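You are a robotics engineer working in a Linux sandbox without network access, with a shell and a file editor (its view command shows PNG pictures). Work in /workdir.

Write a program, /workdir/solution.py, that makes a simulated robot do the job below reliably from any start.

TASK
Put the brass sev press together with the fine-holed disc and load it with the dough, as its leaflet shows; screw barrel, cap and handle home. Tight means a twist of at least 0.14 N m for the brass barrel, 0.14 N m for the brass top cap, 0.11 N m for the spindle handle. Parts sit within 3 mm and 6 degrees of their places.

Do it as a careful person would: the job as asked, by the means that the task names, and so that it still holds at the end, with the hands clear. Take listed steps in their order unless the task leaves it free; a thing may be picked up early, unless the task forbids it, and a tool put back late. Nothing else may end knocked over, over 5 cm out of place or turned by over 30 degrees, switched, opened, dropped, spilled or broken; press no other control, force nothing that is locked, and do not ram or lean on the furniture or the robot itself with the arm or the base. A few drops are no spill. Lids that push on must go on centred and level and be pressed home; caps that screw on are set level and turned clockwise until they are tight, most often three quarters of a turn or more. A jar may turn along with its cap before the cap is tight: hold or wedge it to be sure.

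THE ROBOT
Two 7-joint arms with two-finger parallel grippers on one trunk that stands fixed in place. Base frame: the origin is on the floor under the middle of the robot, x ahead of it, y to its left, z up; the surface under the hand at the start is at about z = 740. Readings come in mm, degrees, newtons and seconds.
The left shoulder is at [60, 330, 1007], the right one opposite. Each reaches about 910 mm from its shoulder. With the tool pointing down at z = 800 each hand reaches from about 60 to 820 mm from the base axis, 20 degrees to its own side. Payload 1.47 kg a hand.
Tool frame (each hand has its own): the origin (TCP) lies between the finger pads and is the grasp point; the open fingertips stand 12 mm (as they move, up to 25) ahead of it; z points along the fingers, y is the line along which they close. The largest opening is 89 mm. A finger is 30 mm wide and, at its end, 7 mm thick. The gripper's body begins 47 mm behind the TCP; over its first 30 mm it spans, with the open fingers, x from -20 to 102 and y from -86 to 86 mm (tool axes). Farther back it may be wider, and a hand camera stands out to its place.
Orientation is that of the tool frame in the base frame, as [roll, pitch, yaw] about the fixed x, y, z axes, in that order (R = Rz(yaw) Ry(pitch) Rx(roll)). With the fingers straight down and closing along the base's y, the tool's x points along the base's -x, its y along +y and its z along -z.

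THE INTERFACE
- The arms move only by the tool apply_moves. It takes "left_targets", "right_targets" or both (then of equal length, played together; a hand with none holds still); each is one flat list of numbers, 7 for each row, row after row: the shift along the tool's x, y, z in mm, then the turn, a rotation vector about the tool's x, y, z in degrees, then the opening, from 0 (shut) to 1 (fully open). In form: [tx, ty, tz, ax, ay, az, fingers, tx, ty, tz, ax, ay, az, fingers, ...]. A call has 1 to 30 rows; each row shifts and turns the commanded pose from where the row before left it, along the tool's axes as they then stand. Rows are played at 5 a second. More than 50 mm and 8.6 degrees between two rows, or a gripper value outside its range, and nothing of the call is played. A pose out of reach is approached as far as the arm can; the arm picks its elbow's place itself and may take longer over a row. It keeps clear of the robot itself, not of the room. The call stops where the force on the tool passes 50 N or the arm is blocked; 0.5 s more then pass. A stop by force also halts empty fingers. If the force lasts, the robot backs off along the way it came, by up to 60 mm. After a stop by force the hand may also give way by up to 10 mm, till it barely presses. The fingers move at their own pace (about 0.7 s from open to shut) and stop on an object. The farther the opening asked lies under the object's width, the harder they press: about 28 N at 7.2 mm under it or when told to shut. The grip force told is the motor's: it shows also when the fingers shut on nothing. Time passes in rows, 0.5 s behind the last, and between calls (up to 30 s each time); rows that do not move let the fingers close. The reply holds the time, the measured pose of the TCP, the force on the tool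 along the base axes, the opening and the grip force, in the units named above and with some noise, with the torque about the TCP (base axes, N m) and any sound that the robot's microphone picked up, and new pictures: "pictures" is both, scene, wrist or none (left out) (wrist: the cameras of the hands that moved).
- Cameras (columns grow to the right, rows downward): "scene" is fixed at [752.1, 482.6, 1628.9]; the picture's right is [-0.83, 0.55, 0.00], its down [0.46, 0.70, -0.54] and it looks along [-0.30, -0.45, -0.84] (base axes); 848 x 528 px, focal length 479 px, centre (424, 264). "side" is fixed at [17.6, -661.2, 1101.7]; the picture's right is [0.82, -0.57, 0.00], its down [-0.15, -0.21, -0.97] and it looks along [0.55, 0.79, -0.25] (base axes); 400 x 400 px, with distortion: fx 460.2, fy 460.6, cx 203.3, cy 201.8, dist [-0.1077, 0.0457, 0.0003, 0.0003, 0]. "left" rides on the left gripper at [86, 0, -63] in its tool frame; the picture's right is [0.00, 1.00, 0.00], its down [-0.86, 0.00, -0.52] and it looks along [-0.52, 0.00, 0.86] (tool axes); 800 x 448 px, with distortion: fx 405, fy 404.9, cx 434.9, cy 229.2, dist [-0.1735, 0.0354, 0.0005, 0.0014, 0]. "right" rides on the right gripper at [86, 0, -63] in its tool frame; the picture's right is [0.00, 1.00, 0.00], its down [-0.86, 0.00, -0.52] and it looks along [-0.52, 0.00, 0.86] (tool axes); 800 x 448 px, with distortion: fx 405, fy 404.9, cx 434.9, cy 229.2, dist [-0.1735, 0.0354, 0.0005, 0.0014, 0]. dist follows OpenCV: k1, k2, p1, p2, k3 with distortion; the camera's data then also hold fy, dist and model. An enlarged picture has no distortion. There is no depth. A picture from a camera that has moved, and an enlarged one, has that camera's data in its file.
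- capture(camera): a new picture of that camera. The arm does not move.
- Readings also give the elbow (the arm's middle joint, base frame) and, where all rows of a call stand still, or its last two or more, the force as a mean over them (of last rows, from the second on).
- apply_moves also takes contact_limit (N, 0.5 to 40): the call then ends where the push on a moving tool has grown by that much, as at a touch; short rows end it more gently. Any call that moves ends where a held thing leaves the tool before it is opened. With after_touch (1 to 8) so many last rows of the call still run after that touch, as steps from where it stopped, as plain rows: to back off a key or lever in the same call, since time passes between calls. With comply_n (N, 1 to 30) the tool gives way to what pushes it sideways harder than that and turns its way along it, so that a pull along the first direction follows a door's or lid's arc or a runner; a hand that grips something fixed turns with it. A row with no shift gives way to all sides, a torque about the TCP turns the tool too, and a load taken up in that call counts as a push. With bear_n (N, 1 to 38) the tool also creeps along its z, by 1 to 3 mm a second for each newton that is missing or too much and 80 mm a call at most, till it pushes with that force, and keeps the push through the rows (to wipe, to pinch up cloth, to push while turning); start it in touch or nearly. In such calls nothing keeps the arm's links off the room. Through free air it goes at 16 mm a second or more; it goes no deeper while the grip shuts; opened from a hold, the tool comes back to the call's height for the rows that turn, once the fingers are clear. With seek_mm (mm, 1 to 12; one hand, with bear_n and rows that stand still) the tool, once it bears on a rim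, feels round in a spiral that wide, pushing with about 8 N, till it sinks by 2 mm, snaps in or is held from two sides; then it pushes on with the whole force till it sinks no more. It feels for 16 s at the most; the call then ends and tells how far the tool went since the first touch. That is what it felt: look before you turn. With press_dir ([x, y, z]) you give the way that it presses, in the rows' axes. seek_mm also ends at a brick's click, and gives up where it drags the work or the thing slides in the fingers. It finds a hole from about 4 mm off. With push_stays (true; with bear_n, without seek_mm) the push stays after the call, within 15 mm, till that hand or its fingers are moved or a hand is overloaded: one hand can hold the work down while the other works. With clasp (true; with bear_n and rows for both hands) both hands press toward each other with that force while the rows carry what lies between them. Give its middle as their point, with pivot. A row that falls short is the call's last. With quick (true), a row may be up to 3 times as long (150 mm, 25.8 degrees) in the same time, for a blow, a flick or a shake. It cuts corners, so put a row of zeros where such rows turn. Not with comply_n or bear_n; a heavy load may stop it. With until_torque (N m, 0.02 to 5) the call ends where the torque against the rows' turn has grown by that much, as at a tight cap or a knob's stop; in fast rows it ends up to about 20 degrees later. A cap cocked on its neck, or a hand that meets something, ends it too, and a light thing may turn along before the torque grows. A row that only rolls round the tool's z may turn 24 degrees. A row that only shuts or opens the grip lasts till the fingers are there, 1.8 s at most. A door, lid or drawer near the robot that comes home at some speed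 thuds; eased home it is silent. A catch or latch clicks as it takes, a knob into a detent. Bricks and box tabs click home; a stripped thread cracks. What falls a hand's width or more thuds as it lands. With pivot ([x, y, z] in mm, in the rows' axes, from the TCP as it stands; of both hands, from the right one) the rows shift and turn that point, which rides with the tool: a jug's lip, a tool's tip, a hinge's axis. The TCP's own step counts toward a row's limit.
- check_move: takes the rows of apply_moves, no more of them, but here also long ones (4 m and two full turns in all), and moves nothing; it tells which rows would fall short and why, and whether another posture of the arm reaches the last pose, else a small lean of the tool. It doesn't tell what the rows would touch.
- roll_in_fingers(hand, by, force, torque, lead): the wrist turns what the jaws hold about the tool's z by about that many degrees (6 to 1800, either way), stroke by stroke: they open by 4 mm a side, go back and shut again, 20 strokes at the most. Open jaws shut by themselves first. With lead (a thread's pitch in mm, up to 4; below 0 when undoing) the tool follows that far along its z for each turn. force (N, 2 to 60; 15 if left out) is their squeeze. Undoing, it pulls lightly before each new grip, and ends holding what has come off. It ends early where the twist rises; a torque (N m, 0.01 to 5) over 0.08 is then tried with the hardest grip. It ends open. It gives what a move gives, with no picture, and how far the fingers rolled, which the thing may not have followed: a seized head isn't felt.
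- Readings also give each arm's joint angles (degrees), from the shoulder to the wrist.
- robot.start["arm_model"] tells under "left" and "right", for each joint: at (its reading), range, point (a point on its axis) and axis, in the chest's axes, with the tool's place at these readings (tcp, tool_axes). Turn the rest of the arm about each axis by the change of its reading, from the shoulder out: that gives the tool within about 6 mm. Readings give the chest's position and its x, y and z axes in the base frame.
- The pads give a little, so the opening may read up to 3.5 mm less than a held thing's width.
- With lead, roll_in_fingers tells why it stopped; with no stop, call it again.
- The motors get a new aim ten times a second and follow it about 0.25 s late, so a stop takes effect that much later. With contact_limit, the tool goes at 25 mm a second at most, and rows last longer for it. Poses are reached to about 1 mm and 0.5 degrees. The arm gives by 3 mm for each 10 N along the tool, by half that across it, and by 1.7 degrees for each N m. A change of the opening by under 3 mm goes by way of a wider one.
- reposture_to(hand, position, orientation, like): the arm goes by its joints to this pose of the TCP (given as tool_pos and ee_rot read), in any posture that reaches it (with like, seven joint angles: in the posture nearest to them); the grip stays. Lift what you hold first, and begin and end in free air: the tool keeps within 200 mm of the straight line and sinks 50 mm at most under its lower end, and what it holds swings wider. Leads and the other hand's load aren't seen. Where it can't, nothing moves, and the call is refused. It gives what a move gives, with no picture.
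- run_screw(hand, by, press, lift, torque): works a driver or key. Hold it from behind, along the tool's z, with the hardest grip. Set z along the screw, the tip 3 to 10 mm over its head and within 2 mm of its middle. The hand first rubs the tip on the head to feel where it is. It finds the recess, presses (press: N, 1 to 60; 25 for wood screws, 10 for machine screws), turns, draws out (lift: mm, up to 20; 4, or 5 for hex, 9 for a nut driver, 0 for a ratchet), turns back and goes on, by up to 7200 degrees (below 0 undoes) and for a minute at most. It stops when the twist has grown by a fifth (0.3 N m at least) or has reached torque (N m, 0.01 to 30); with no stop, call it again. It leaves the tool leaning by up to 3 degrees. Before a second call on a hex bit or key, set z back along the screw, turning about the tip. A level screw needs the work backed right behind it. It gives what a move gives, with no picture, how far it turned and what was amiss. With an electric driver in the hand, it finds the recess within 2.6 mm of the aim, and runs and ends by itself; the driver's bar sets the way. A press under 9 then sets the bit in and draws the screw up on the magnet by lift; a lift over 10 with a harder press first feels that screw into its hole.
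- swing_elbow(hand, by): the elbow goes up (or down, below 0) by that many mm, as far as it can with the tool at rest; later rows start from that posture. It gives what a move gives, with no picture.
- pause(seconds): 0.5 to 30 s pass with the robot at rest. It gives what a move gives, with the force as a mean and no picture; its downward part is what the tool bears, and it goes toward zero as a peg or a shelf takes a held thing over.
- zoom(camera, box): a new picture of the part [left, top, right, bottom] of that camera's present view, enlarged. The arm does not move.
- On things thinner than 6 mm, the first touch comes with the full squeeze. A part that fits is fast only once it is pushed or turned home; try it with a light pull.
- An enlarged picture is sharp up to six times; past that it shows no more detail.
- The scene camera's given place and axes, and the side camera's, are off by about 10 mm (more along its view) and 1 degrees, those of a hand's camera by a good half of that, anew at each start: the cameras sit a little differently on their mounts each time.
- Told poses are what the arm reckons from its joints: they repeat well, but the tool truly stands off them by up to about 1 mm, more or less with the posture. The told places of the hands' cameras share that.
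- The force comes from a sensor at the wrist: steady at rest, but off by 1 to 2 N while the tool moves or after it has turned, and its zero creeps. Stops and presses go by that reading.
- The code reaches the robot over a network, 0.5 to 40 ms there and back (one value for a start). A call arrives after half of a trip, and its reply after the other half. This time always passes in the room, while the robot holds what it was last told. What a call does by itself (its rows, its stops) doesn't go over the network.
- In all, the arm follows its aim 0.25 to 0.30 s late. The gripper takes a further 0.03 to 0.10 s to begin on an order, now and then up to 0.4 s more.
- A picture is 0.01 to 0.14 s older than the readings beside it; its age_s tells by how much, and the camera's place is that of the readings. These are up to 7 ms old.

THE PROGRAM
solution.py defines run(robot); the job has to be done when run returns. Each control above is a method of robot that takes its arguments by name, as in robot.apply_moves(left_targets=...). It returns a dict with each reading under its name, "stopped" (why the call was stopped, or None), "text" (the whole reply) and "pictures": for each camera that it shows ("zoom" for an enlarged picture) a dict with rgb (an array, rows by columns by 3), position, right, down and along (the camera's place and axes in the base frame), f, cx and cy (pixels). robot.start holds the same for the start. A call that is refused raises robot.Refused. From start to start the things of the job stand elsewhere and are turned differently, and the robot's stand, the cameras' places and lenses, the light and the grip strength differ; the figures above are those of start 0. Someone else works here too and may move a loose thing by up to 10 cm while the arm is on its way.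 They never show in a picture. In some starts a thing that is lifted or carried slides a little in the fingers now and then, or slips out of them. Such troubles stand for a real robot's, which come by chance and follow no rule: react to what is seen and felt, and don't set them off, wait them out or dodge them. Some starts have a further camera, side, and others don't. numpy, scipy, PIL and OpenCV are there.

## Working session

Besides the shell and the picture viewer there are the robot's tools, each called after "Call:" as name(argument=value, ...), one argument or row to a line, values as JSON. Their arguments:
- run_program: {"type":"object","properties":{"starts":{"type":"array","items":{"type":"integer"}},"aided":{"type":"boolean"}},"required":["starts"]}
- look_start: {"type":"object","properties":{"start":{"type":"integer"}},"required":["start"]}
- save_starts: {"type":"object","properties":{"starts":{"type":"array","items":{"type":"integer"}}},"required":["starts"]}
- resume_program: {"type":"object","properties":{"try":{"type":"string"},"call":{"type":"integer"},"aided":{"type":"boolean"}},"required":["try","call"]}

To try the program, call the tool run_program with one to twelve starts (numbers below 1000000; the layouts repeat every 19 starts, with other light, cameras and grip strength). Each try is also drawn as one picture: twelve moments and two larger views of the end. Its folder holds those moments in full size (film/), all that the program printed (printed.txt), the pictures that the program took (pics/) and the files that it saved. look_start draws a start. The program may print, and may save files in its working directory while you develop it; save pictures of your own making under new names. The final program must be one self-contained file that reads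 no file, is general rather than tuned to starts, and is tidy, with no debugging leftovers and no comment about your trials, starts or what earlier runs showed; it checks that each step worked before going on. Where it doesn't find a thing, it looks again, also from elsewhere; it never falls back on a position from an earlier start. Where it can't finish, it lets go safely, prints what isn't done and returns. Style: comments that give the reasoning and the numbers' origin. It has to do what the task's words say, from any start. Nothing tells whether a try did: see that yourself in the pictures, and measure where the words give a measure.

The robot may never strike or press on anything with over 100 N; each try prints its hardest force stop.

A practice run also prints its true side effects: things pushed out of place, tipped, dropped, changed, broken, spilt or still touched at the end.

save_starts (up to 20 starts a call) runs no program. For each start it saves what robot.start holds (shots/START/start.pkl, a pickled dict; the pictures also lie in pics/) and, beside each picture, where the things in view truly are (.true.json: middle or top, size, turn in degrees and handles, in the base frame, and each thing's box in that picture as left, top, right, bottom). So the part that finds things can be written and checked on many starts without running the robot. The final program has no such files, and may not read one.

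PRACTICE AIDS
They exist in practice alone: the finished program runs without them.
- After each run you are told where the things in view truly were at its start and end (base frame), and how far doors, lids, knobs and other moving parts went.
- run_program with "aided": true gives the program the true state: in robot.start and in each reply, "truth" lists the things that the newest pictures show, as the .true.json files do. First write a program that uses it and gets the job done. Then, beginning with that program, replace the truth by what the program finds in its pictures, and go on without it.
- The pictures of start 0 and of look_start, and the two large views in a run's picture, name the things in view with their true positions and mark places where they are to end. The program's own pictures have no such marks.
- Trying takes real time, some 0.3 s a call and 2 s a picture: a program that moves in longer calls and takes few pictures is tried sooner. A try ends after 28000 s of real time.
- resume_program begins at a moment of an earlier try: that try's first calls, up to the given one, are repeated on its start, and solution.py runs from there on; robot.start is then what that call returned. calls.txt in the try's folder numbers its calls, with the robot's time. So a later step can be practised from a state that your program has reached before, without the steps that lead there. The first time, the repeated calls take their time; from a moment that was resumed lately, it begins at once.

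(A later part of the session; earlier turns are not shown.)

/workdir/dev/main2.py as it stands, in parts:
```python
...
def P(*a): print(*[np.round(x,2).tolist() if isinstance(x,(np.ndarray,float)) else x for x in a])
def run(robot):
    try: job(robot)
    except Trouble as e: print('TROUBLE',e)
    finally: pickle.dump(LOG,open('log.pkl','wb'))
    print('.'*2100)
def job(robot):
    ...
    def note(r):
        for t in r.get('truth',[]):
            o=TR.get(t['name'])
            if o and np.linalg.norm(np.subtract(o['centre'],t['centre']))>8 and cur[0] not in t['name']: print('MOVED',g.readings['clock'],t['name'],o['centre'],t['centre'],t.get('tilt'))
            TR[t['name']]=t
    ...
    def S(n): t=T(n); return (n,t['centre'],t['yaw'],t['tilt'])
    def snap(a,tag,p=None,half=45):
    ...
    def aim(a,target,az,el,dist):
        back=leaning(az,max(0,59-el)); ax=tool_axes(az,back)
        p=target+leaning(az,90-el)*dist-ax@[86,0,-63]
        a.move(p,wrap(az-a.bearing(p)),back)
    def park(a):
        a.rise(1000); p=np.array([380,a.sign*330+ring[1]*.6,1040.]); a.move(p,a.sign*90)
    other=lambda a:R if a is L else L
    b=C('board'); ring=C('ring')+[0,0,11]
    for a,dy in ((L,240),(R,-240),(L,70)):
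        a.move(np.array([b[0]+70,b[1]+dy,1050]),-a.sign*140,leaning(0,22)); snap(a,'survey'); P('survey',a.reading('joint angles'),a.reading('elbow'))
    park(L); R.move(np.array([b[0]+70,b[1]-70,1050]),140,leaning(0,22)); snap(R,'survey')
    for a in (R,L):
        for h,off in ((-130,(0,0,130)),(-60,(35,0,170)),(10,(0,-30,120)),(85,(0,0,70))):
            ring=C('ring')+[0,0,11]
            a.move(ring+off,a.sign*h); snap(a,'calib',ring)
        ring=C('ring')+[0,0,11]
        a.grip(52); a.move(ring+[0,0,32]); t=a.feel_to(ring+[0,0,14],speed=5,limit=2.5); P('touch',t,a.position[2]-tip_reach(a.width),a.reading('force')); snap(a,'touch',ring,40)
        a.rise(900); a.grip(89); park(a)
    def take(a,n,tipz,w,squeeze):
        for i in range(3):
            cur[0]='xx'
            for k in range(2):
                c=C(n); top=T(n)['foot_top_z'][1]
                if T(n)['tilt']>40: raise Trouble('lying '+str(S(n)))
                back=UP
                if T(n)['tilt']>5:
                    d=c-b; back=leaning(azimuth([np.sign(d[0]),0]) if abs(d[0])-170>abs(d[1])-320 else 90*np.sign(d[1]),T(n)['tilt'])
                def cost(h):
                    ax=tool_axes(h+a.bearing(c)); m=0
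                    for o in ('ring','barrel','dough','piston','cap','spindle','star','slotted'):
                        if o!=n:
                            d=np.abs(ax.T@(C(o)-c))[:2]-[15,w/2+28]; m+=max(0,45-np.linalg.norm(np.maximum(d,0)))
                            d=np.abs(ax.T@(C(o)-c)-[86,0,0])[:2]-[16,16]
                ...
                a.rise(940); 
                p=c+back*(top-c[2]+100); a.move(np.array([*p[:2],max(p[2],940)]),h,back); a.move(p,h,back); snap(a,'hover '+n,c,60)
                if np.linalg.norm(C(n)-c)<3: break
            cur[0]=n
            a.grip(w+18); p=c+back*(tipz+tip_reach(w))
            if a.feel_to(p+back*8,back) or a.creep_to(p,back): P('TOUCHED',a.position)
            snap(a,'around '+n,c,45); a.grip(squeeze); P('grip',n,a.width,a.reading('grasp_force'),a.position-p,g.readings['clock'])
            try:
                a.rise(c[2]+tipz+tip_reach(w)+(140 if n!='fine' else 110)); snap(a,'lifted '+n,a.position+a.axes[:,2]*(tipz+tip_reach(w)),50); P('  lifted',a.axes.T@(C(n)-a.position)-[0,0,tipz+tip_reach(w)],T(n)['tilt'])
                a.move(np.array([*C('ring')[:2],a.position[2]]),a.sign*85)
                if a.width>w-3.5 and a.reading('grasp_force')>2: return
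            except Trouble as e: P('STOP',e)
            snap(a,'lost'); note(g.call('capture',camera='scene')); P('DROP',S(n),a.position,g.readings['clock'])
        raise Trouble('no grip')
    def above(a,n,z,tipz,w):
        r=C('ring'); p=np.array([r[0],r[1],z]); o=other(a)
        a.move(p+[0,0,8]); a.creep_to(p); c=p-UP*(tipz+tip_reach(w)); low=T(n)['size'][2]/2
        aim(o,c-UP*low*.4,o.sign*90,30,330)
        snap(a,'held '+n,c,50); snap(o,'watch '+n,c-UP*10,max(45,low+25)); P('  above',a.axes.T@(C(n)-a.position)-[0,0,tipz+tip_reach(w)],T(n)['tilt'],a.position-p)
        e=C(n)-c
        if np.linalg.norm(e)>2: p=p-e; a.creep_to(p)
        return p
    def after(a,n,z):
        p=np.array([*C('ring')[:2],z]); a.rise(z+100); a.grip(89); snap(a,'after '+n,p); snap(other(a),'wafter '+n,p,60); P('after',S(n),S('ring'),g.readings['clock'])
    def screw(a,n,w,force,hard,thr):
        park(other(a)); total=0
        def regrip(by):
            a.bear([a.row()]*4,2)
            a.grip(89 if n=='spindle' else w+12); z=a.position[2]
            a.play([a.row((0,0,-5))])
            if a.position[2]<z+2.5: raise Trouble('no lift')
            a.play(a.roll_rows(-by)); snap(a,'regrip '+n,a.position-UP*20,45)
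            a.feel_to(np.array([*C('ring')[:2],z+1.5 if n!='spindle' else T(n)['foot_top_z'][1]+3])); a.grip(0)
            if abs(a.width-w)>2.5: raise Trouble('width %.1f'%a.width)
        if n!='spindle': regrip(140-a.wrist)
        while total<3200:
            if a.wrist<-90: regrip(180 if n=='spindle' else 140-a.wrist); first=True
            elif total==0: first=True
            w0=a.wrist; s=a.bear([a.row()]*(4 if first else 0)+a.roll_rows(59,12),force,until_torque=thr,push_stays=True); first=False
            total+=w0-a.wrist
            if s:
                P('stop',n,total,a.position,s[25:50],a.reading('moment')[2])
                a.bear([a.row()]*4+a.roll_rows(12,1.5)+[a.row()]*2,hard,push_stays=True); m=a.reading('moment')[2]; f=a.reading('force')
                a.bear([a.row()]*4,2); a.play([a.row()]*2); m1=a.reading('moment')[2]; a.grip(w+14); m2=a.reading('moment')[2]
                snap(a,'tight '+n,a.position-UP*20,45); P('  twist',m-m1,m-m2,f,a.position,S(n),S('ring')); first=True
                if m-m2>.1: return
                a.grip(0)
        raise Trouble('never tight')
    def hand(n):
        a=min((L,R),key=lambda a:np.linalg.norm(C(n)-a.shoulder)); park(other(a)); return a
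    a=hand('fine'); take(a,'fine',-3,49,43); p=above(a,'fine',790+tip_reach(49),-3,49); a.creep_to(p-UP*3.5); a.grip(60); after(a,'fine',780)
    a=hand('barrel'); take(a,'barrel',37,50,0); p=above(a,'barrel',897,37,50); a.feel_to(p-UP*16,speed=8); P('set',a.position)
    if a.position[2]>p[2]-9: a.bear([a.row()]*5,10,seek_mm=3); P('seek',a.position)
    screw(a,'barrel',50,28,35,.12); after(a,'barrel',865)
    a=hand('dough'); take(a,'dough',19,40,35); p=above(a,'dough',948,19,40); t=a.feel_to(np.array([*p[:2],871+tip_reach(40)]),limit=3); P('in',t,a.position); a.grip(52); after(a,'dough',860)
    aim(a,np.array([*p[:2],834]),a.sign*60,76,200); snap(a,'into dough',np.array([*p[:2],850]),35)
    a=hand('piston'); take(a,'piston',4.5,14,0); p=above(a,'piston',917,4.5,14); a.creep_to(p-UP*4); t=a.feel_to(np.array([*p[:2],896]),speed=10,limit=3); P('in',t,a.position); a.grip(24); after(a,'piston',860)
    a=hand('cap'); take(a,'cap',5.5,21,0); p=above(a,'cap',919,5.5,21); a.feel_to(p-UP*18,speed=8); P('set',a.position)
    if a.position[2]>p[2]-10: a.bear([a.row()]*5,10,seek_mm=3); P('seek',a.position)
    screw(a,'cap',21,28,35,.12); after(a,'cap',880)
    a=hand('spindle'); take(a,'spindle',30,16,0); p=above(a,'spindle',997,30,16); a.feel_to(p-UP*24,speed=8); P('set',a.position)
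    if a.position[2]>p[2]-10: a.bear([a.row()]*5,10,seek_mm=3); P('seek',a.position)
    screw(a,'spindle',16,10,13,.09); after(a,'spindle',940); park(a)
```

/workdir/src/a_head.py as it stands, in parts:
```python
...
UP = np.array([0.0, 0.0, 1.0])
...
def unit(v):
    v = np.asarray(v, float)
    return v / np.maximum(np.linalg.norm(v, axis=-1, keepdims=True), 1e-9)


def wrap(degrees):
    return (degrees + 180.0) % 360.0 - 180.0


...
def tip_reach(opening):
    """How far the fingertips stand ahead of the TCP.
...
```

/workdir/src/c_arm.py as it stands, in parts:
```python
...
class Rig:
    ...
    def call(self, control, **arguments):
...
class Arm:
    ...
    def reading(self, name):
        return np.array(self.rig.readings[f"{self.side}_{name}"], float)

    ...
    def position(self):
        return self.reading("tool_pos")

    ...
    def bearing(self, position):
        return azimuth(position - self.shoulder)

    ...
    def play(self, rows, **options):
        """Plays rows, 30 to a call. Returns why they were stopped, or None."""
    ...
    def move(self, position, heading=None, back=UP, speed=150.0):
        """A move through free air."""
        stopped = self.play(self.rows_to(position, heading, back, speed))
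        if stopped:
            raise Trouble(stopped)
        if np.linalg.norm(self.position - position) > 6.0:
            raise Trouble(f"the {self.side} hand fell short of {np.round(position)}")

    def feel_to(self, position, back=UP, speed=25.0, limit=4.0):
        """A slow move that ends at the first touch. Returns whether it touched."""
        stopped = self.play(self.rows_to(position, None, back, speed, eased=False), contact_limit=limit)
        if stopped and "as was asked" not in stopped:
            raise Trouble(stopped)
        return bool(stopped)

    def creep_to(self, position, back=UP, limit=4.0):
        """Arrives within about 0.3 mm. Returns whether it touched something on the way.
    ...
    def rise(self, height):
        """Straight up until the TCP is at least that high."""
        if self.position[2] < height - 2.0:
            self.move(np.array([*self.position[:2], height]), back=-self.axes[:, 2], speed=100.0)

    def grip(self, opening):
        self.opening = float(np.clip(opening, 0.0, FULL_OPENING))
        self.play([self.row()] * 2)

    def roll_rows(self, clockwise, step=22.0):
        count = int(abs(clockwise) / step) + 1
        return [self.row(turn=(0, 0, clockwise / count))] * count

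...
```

View /workdir/runs/015_start7/film.png

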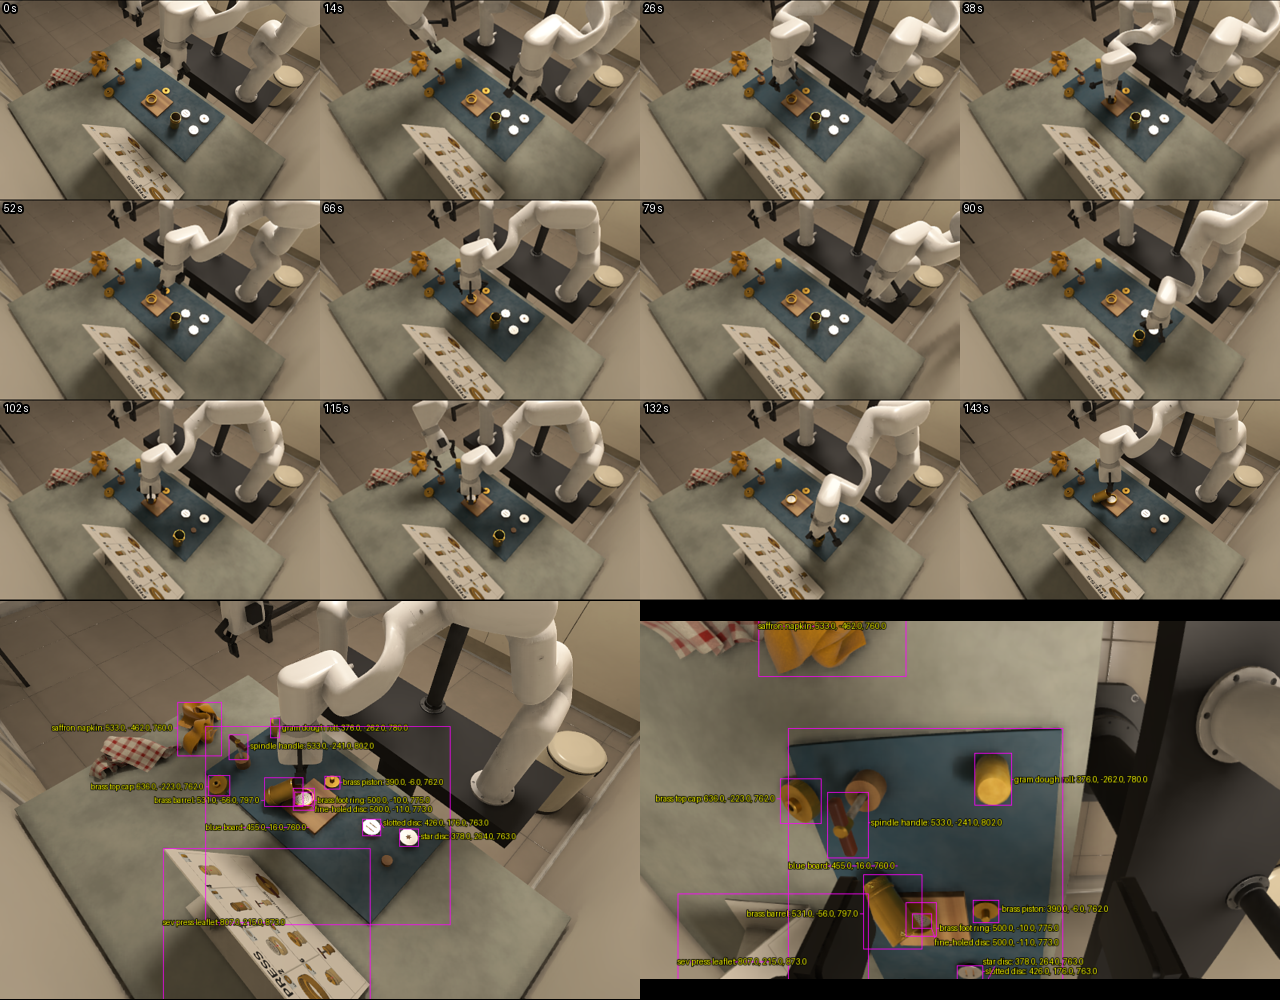

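```bash
cd /workdir && tail -12 runs/015_start7/calls.txt; python - <<'EOF'
import pickle,numpy as np
s=pickle.load(open('shots/0/start.pkl','rb'))
m=s['arm_model']['left']
for k,v in m.items(): print(k,np.round(v,2).tolist())
print([ (i, sorted(pickle.load(open(f'shots/{i}/start.pkl','rb'))['pictures'])) for i in range(0,19,3)])
EOF
```

```text
90 126.9 s zoom
91 128.1 s apply_moves
92 132.1 s apply_moves
93 133.1 s apply_moves
94 133.8 s apply_moves
95 134.6 s apply_moves
96 134.6 s zoom
97 136.4 s apply_moves
98 138.6 s apply_moves
99 138.6 s zoom
100 141.2 s apply_moves
101 142.7 s apply_moves
at [38.53, -18.43, -15.41, 125.94, -5.11, 71.92, -154.54]
range [[-175.0, 175.0], [-116.0, 118.0], [-175.0, 175.0], [-3.0, 181.0], [-175.0, 175.0], [-95.0, 178.0], [-175.0, 175.0]]
point [[60.0, 330.0, 0.0], [60.0, 330.0, 0.0], [-12.5, 387.7, 278.0], [33.8, 368.7, 294.0], [352.4, 224.7, 261.1], [352.4, 224.7, 261.1], [421.0, 192.0, 164.1]]
axis [[0.0, 0.0, -1.0], [0.62, 0.78, 0.0], [0.25, -0.2, -0.95], [0.4, 0.91, -0.08], [-0.86, 0.41, 0.31], [0.43, 0.9, 0.0], [-0.0, -0.0, 1.0]]Traceback (most recent call last):
  File "<stdin>", line 4, in <module>
    return _wrapfunc(a, 'round', decimals=decimals, out=out)
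    return _wrapit(obj, method, *args, **kwds)
    result = getattr(arr, method)(*args, **kwds)
numpy._core._exceptions._UFuncOutputCastingError: Cannot cast ufunc 'multiply' output from dtype('float64') to dtype('bool') with casting rule 'same_kind'
```

```bash
cd /workdir && python - <<'EOF'
import pickle,numpy as np,json,glob
for i in range(19):
    s=pickle.load(open(f'shots/{i}/start.pkl','rb'))
    T={}
    for f in glob.glob(f'shots/{i}/**/*.true.json',recursive=True):
        d=json.load(open(f))
        if isinstance(d,dict): d=d.get('things',d.get('truth',[]))
        for t in d: T[t['name']]=t
    sh={a:np.array(s['chest position'])+np.array(s['arm_model'][a]['point'][0])@np.array(s['chest axes']) for a in('left','right')}
    o=[]
    for n in ('ring','fine','barrel','dough','piston','cap','spindle'):
        t=[v for k,v in T.items() if n in k]
        o.append(n[:4]+' '+('%3d/%3d'%tuple(np.linalg.norm((np.array(t[0]['centre'])-sh[a])[:2]) for a in sh) if t else '  ?    '))
    print('%2d'%i,np.round(sh['left']).astype(int),'side' in s['pictures'],*o)
print(s['arm_model']['left'].keys())
EOF
```

```text
 0 [  60  330 1007] True ring 443/562 fine 363/762 barr 484/687 doug 741/503 pist 652/369 cap 605/525 spin 647/443
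 1 [  60  330 1007] True ring 580/608 fine 477/753 barr 618/750 doug 542/681 pist 740/429 cap 770/670 spin 782/528
 2 [  60  330 1007] True ring 573/541 fine 432/718 barr 586/690 doug 660/358 pist 764/569 cap 391/464 spin 757/479
 3 [  60  330 1007] True ring 526/537 fine 373/719 barr 486/409 doug 652/270 pist 440/312 cap 309/478 spin 697/438
 4 [  60  330 1007] True ring 454/627 fine 373/779 barr 363/462 doug 495/316 pist 555/269 cap 742/507 spin 645/459
 5 [  60  330 1007] True ring 577/607 fine 481/749 barr 427/556 doug 646/702 pist 753/624 cap 637/448 spin 789/529
 6 [  60  330 1007] True ring 467/569 fine 355/736 barr 383/415 doug 673/546 pist 591/463 cap 257/576 spin 671/443
 7 [  60  330 1007] True ring 557/544 fine 412/723 barr 479/680 doug 671/323 pist 470/462 cap 798/585 spin 741/481
 8 [  60  330 1007] True ring 474/591 fine 425/801 barr 554/779 doug 562/338 pist 572/491 cap 646/586 spin 682/504
 9 [  60  330 1007] True ring 596/563 fine 471/734 barr 553/797 doug 755/472 pist 498/417 cap 729/661 spin 789/517
10 [  60  330 1007] True ring 460/605 fine 359/774 barr 386/487 doug 493/487 pist 387/369 cap 405/740 spin 639/457
11 [  60  330 1007] True ring 480/564 fine 426/759 barr 528/779 doug 774/565 pist 697/609 cap 369/538 spin 719/489
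12 [  60  330 1007] True ring 480/666 fine 475/873 barr 549/861 doug 411/525 pist 383/628 cap 576/551 spin 680/573
13 [  60  330 1007] True ring 439/582 fine 359/782 barr 457/827 doug 238/567 pist 588/314 cap 595/541 spin 630/455
14 [  60  330 1007] True ring 515/529 fine 371/683 barr 459/612 doug 666/565 pist 631/234 cap 398/454 spin 723/423
15 [  60  330 1007] True ring 572/553 fine 484/728 barr 433/550 doug 535/385 pist 675/348 cap 744/604 spin 801/512
16 [  60  330 1007] True ring 606/656 fine 525/837 barr 574/756 doug 587/384 pist 698/584 cap 463/462 spin 769/587
17 [  60  330 1007] True ring 426/645 fine 381/828 barr 530/676 doug 252/674 pist 317/457 cap 595/356 spin 603/482
18 [  60  330 1007] True ring 528/589 fine 411/761 barr 317/574 doug 384/492 pist 417/404 cap 523/443 spin 701/479
dict_keys(['at', 'range', 'point', 'axis', 'slides', 'tcp', 'tool_axes'])
```

```bash
cd /workdir && cat > dev/logs.py <<'EOF'
import pickle,cv2,numpy as np,glob
def load(run):
    L=pickle.load(open(glob.glob(f'/workdir/runs/{run}/**/log.pkl',recursive=True)[0],'rb'))
    for e in L: e['pic']['rgb']=cv2.imdecode(e['pic']['rgb'],1); e['run']=run
    return L
def sheet(ims,name,cols=4,w=400,labels=None):
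    out=[]
    for i,im in enumerate(ims):
        im=cv2.resize(im,(w,int(round(im.shape[0]*w/im.shape[1]))),interpolation=cv2.INTER_AREA)
        if labels: cv2.putText(im,str(labels[i]),(3,14),0,.45,(255,255,255),1,cv2.LINE_AA)
        out.append(im)
    h=max(i.shape[0] for i in out)
    out=[np.pad(i,((0,h-i.shape[0]),(0,0),(0,0))) for i in out]
    while len(out)%cols: out.append(out[0]*0)
    cv2.imwrite('/workdir/my/'+name,np.vstack([np.hstack(out[i:i+cols]) for i in range(0,len(out),cols)])[...,::-1])
EOF
cd dev && python - <<'EOF'
from logs import *
L=load('015_start3')
L=[e for e in L if not e['tag'].startswith(('w','survey'))][5:]
sheet([e['pic']['rgb'][:,130:670] for e in L],'s.png',6,270,[e['tag'] for e in L])
print({k:(v if k!='rgb' else v.shape) for k,v in L[0]['pic'].items()})
print(L[0]['truth']['brass barrel'])
EOF
```

```text
{'position': array([391.9,  -9.4, 979.7]), 'right': array([-0.2149,  0.9766,  0.0021]), 'down': array([0.8369, 0.183 , 0.5158]), 'along': array([ 0.5034,  0.1126, -0.8567]), 'f': 1016.0, 'cx': 406.7, 'cy': 349.5, 'age_s': 0.093, 'rgb': (448, 800, 3)}
{'name': 'brass barrel', 'centre': [361.0, -52.0, 797.0], 'size': [55.0, 55.0, 95.0], 'yaw': -42.0, 'tilt': 0, 'foot_top_z': [750.0, 845.0]}
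```

View /workdir/my/s.png

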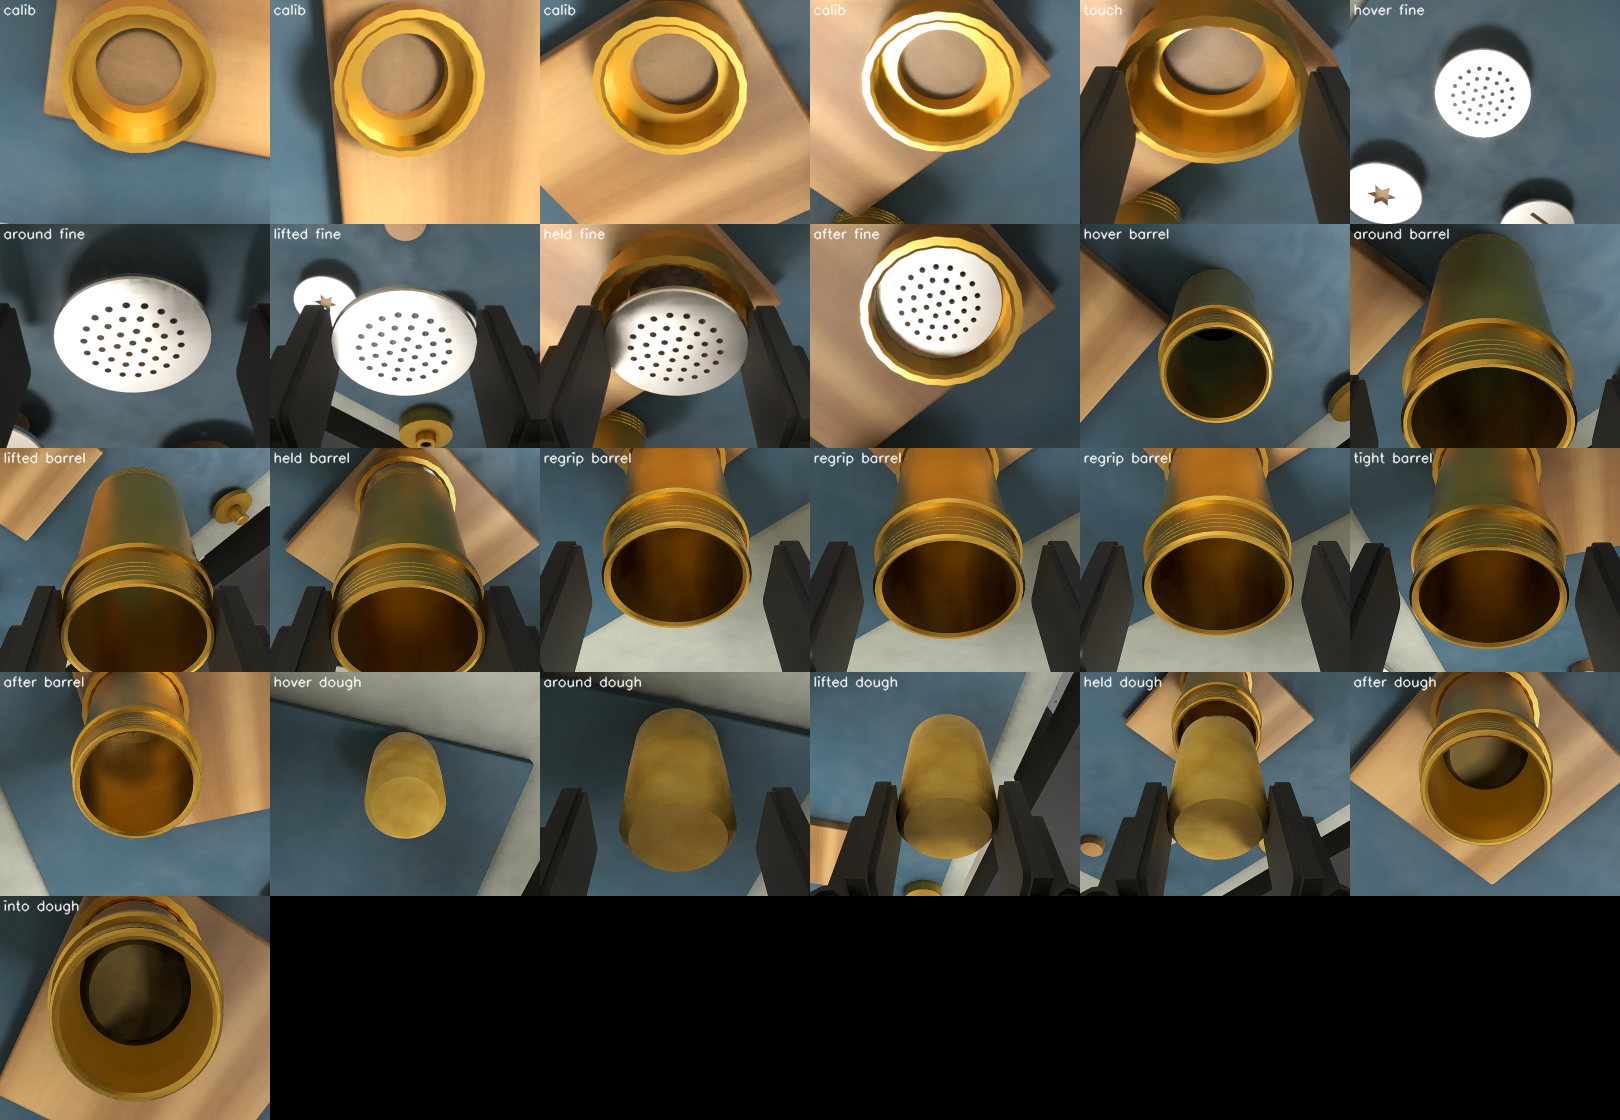

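```bash
cd /workdir && python - <<'EOF'
s=open('dev/main2.py').read()
i=s.index("    for a,dy in ((L,240)"); j=s.index("    def take(")
s=s[:i]+"""    park(L)
    for a in (R,L):
        for dy in (250,60):
            p=np.array([b[0],b[1]+a.sign*dy,1030]); a.move(p,wrap(a.sign*90-a.bearing(p))); snap(a,'survey')
        ring=C('ring')+[0,0,11]
        a.move(ring+[0,0,170],a.sign*120); snap(a,'calib',ring)
        a.play(a.roll_rows(a.sign*170)); snap(a,'calib',ring); snap(a,'survey')
        a.move(ring+[0,0,75]); snap(a,'calib',ring)
        for k in range(2): a.play(a.roll_rows(-a.sign*80)); snap(a,'calib',ring)
        ring=C('ring')+[0,0,11]
        a.grip(52); a.move(ring+[0,0,32]); t=a.feel_to(ring+[0,0,14],speed=5,limit=2.5); snap(a,'touch',ring,40)
        a.rise(900); a.grip(89)
        if a is R: park(a)
"""+s[j:]
s=s.replace("""a.rise(c[2]+tipz+tip_reach(w)+(140 if n!='fine' else 110))""","""a.rise(c[2]+tipz+tip_reach(w)+clear(n,c))""")
s=s.replace("""                a.move(np.array([*C('ring')[:2],a.position[2]]),a.sign*85)
                if a.width>w-3.5 and a.reading('grasp_force')>2: return
""","""                r=C('ring'); q=r+unit((a.position-r)*[1,1,0])*70; z=max(over+12,a.position[2])
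                a.move(np.array([*q[:2],a.position[2]])); a.rise(z); a.move(np.array([*r[:2],z]))
                p=above(a,n,over,tipz,w)
                if a.width>w-3.5 and a.reading('grasp_force')>2: return p
""")
s=s.replace("def take(a,n,tipz,w,squeeze):","""def clear(n,c):
        r=C('ring'); h=40 if n=='spindle' else 30
        for o in ('barrel','dough','piston','cap','spindle'):
            if o!=n:
                d=min(np.linalg.norm((c+(r-c)*t-C(o))[:2]) for t in np.linspace(0,1,30))
                if d<80 and np.linalg.norm((C(o)-r)[:2])>10: h=max(h,T(o)['foot_top_z'][1]-750+12)
                if d<130 and T(o)['foot_top_z'][1]>830: h=max(h,900-T(n)['foot_top_z'][1]-60)
        return h
    def take(a,n,tipz,w,squeeze,over):""")
i=s.index("    def above("); j=s.index("    def screw(")
s=s[:i]+"""    def above(a,n,z,tipz,w):
        r=C('ring'); p=np.array([r[0],r[1],z])
        a.move(p+[0,0,12]); c=a.position-UP*(tipz+tip_reach(w))
        snap(a,'held '+n,c-UP*8,50); e=C(n)-c; P('  above',e,T(n)['tilt'])
        if np.linalg.norm(e)>2: p=p-e
        a.creep_to(p); P('  crept',a.position-p)
        return p
    def after(a,n,z):
        p=np.array([*C('ring')[:2],z]); a.rise(min(z+110,1025)); a.grip(89); snap(a,'after '+n,p,55); P('after',S(n),S('ring'),g.readings['clock'])
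"""+s[j:]
s=s.replace("park(other(a)); total=0","total=0")
s=s.replace("take(a,'fine',-3,49,43); p=above(a,'fine',790+tip_reach(49),-3,49)","p=take(a,'fine',-3,49,43,790+tip_reach(49))")
s=s.replace("take(a,'barrel',37,50,0); p=above(a,'barrel',897,37,50)","p=take(a,'barrel',37,50,0,897)")
s=s.replace("take(a,'dough',19,40,35); p=above(a,'dough',948,19,40)","p=take(a,'dough',19,40,35,948)")
s=s.replace("take(a,'piston',4.5,14,0); p=above(a,'piston',917,4.5,14)","p=take(a,'piston',4.5,14,0,917)")
s=s.replace("take(a,'cap',5.5,21,0); p=above(a,'cap',919,5.5,21)","p=take(a,'cap',5.5,21,0,919)")
s=s.replace("take(a,'spindle',30,16,0); p=above(a,'spindle',997,30,16)","p=take(a,'spindle',30,16,0,995)")
s='\n'.join(l for l in s.split('\n') if "'into dough'" not in l)
s=s.replace("snap(a,'lost'); note(","g.call('pause',seconds=1.5); snap(a,'lost'); note(")
s=s.replace("park(other(a)); return a","""
        if last[0] is not a: park(other(a))
        last[0]=a; return a""").replace("    def hand(n):","    last=[L]\n    def hand(n):")
s=s.replace("print('.'*2100)","print(' '*2100+'.')")
open('dev/main3.py','w').write(s)
EOF
cat src/a_head.py src/c_arm.py dev/main3.py > solution.py; python -c "import ast;ast.parse(open('/workdir/solution.py').read())"
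```

```text
(no output)
```

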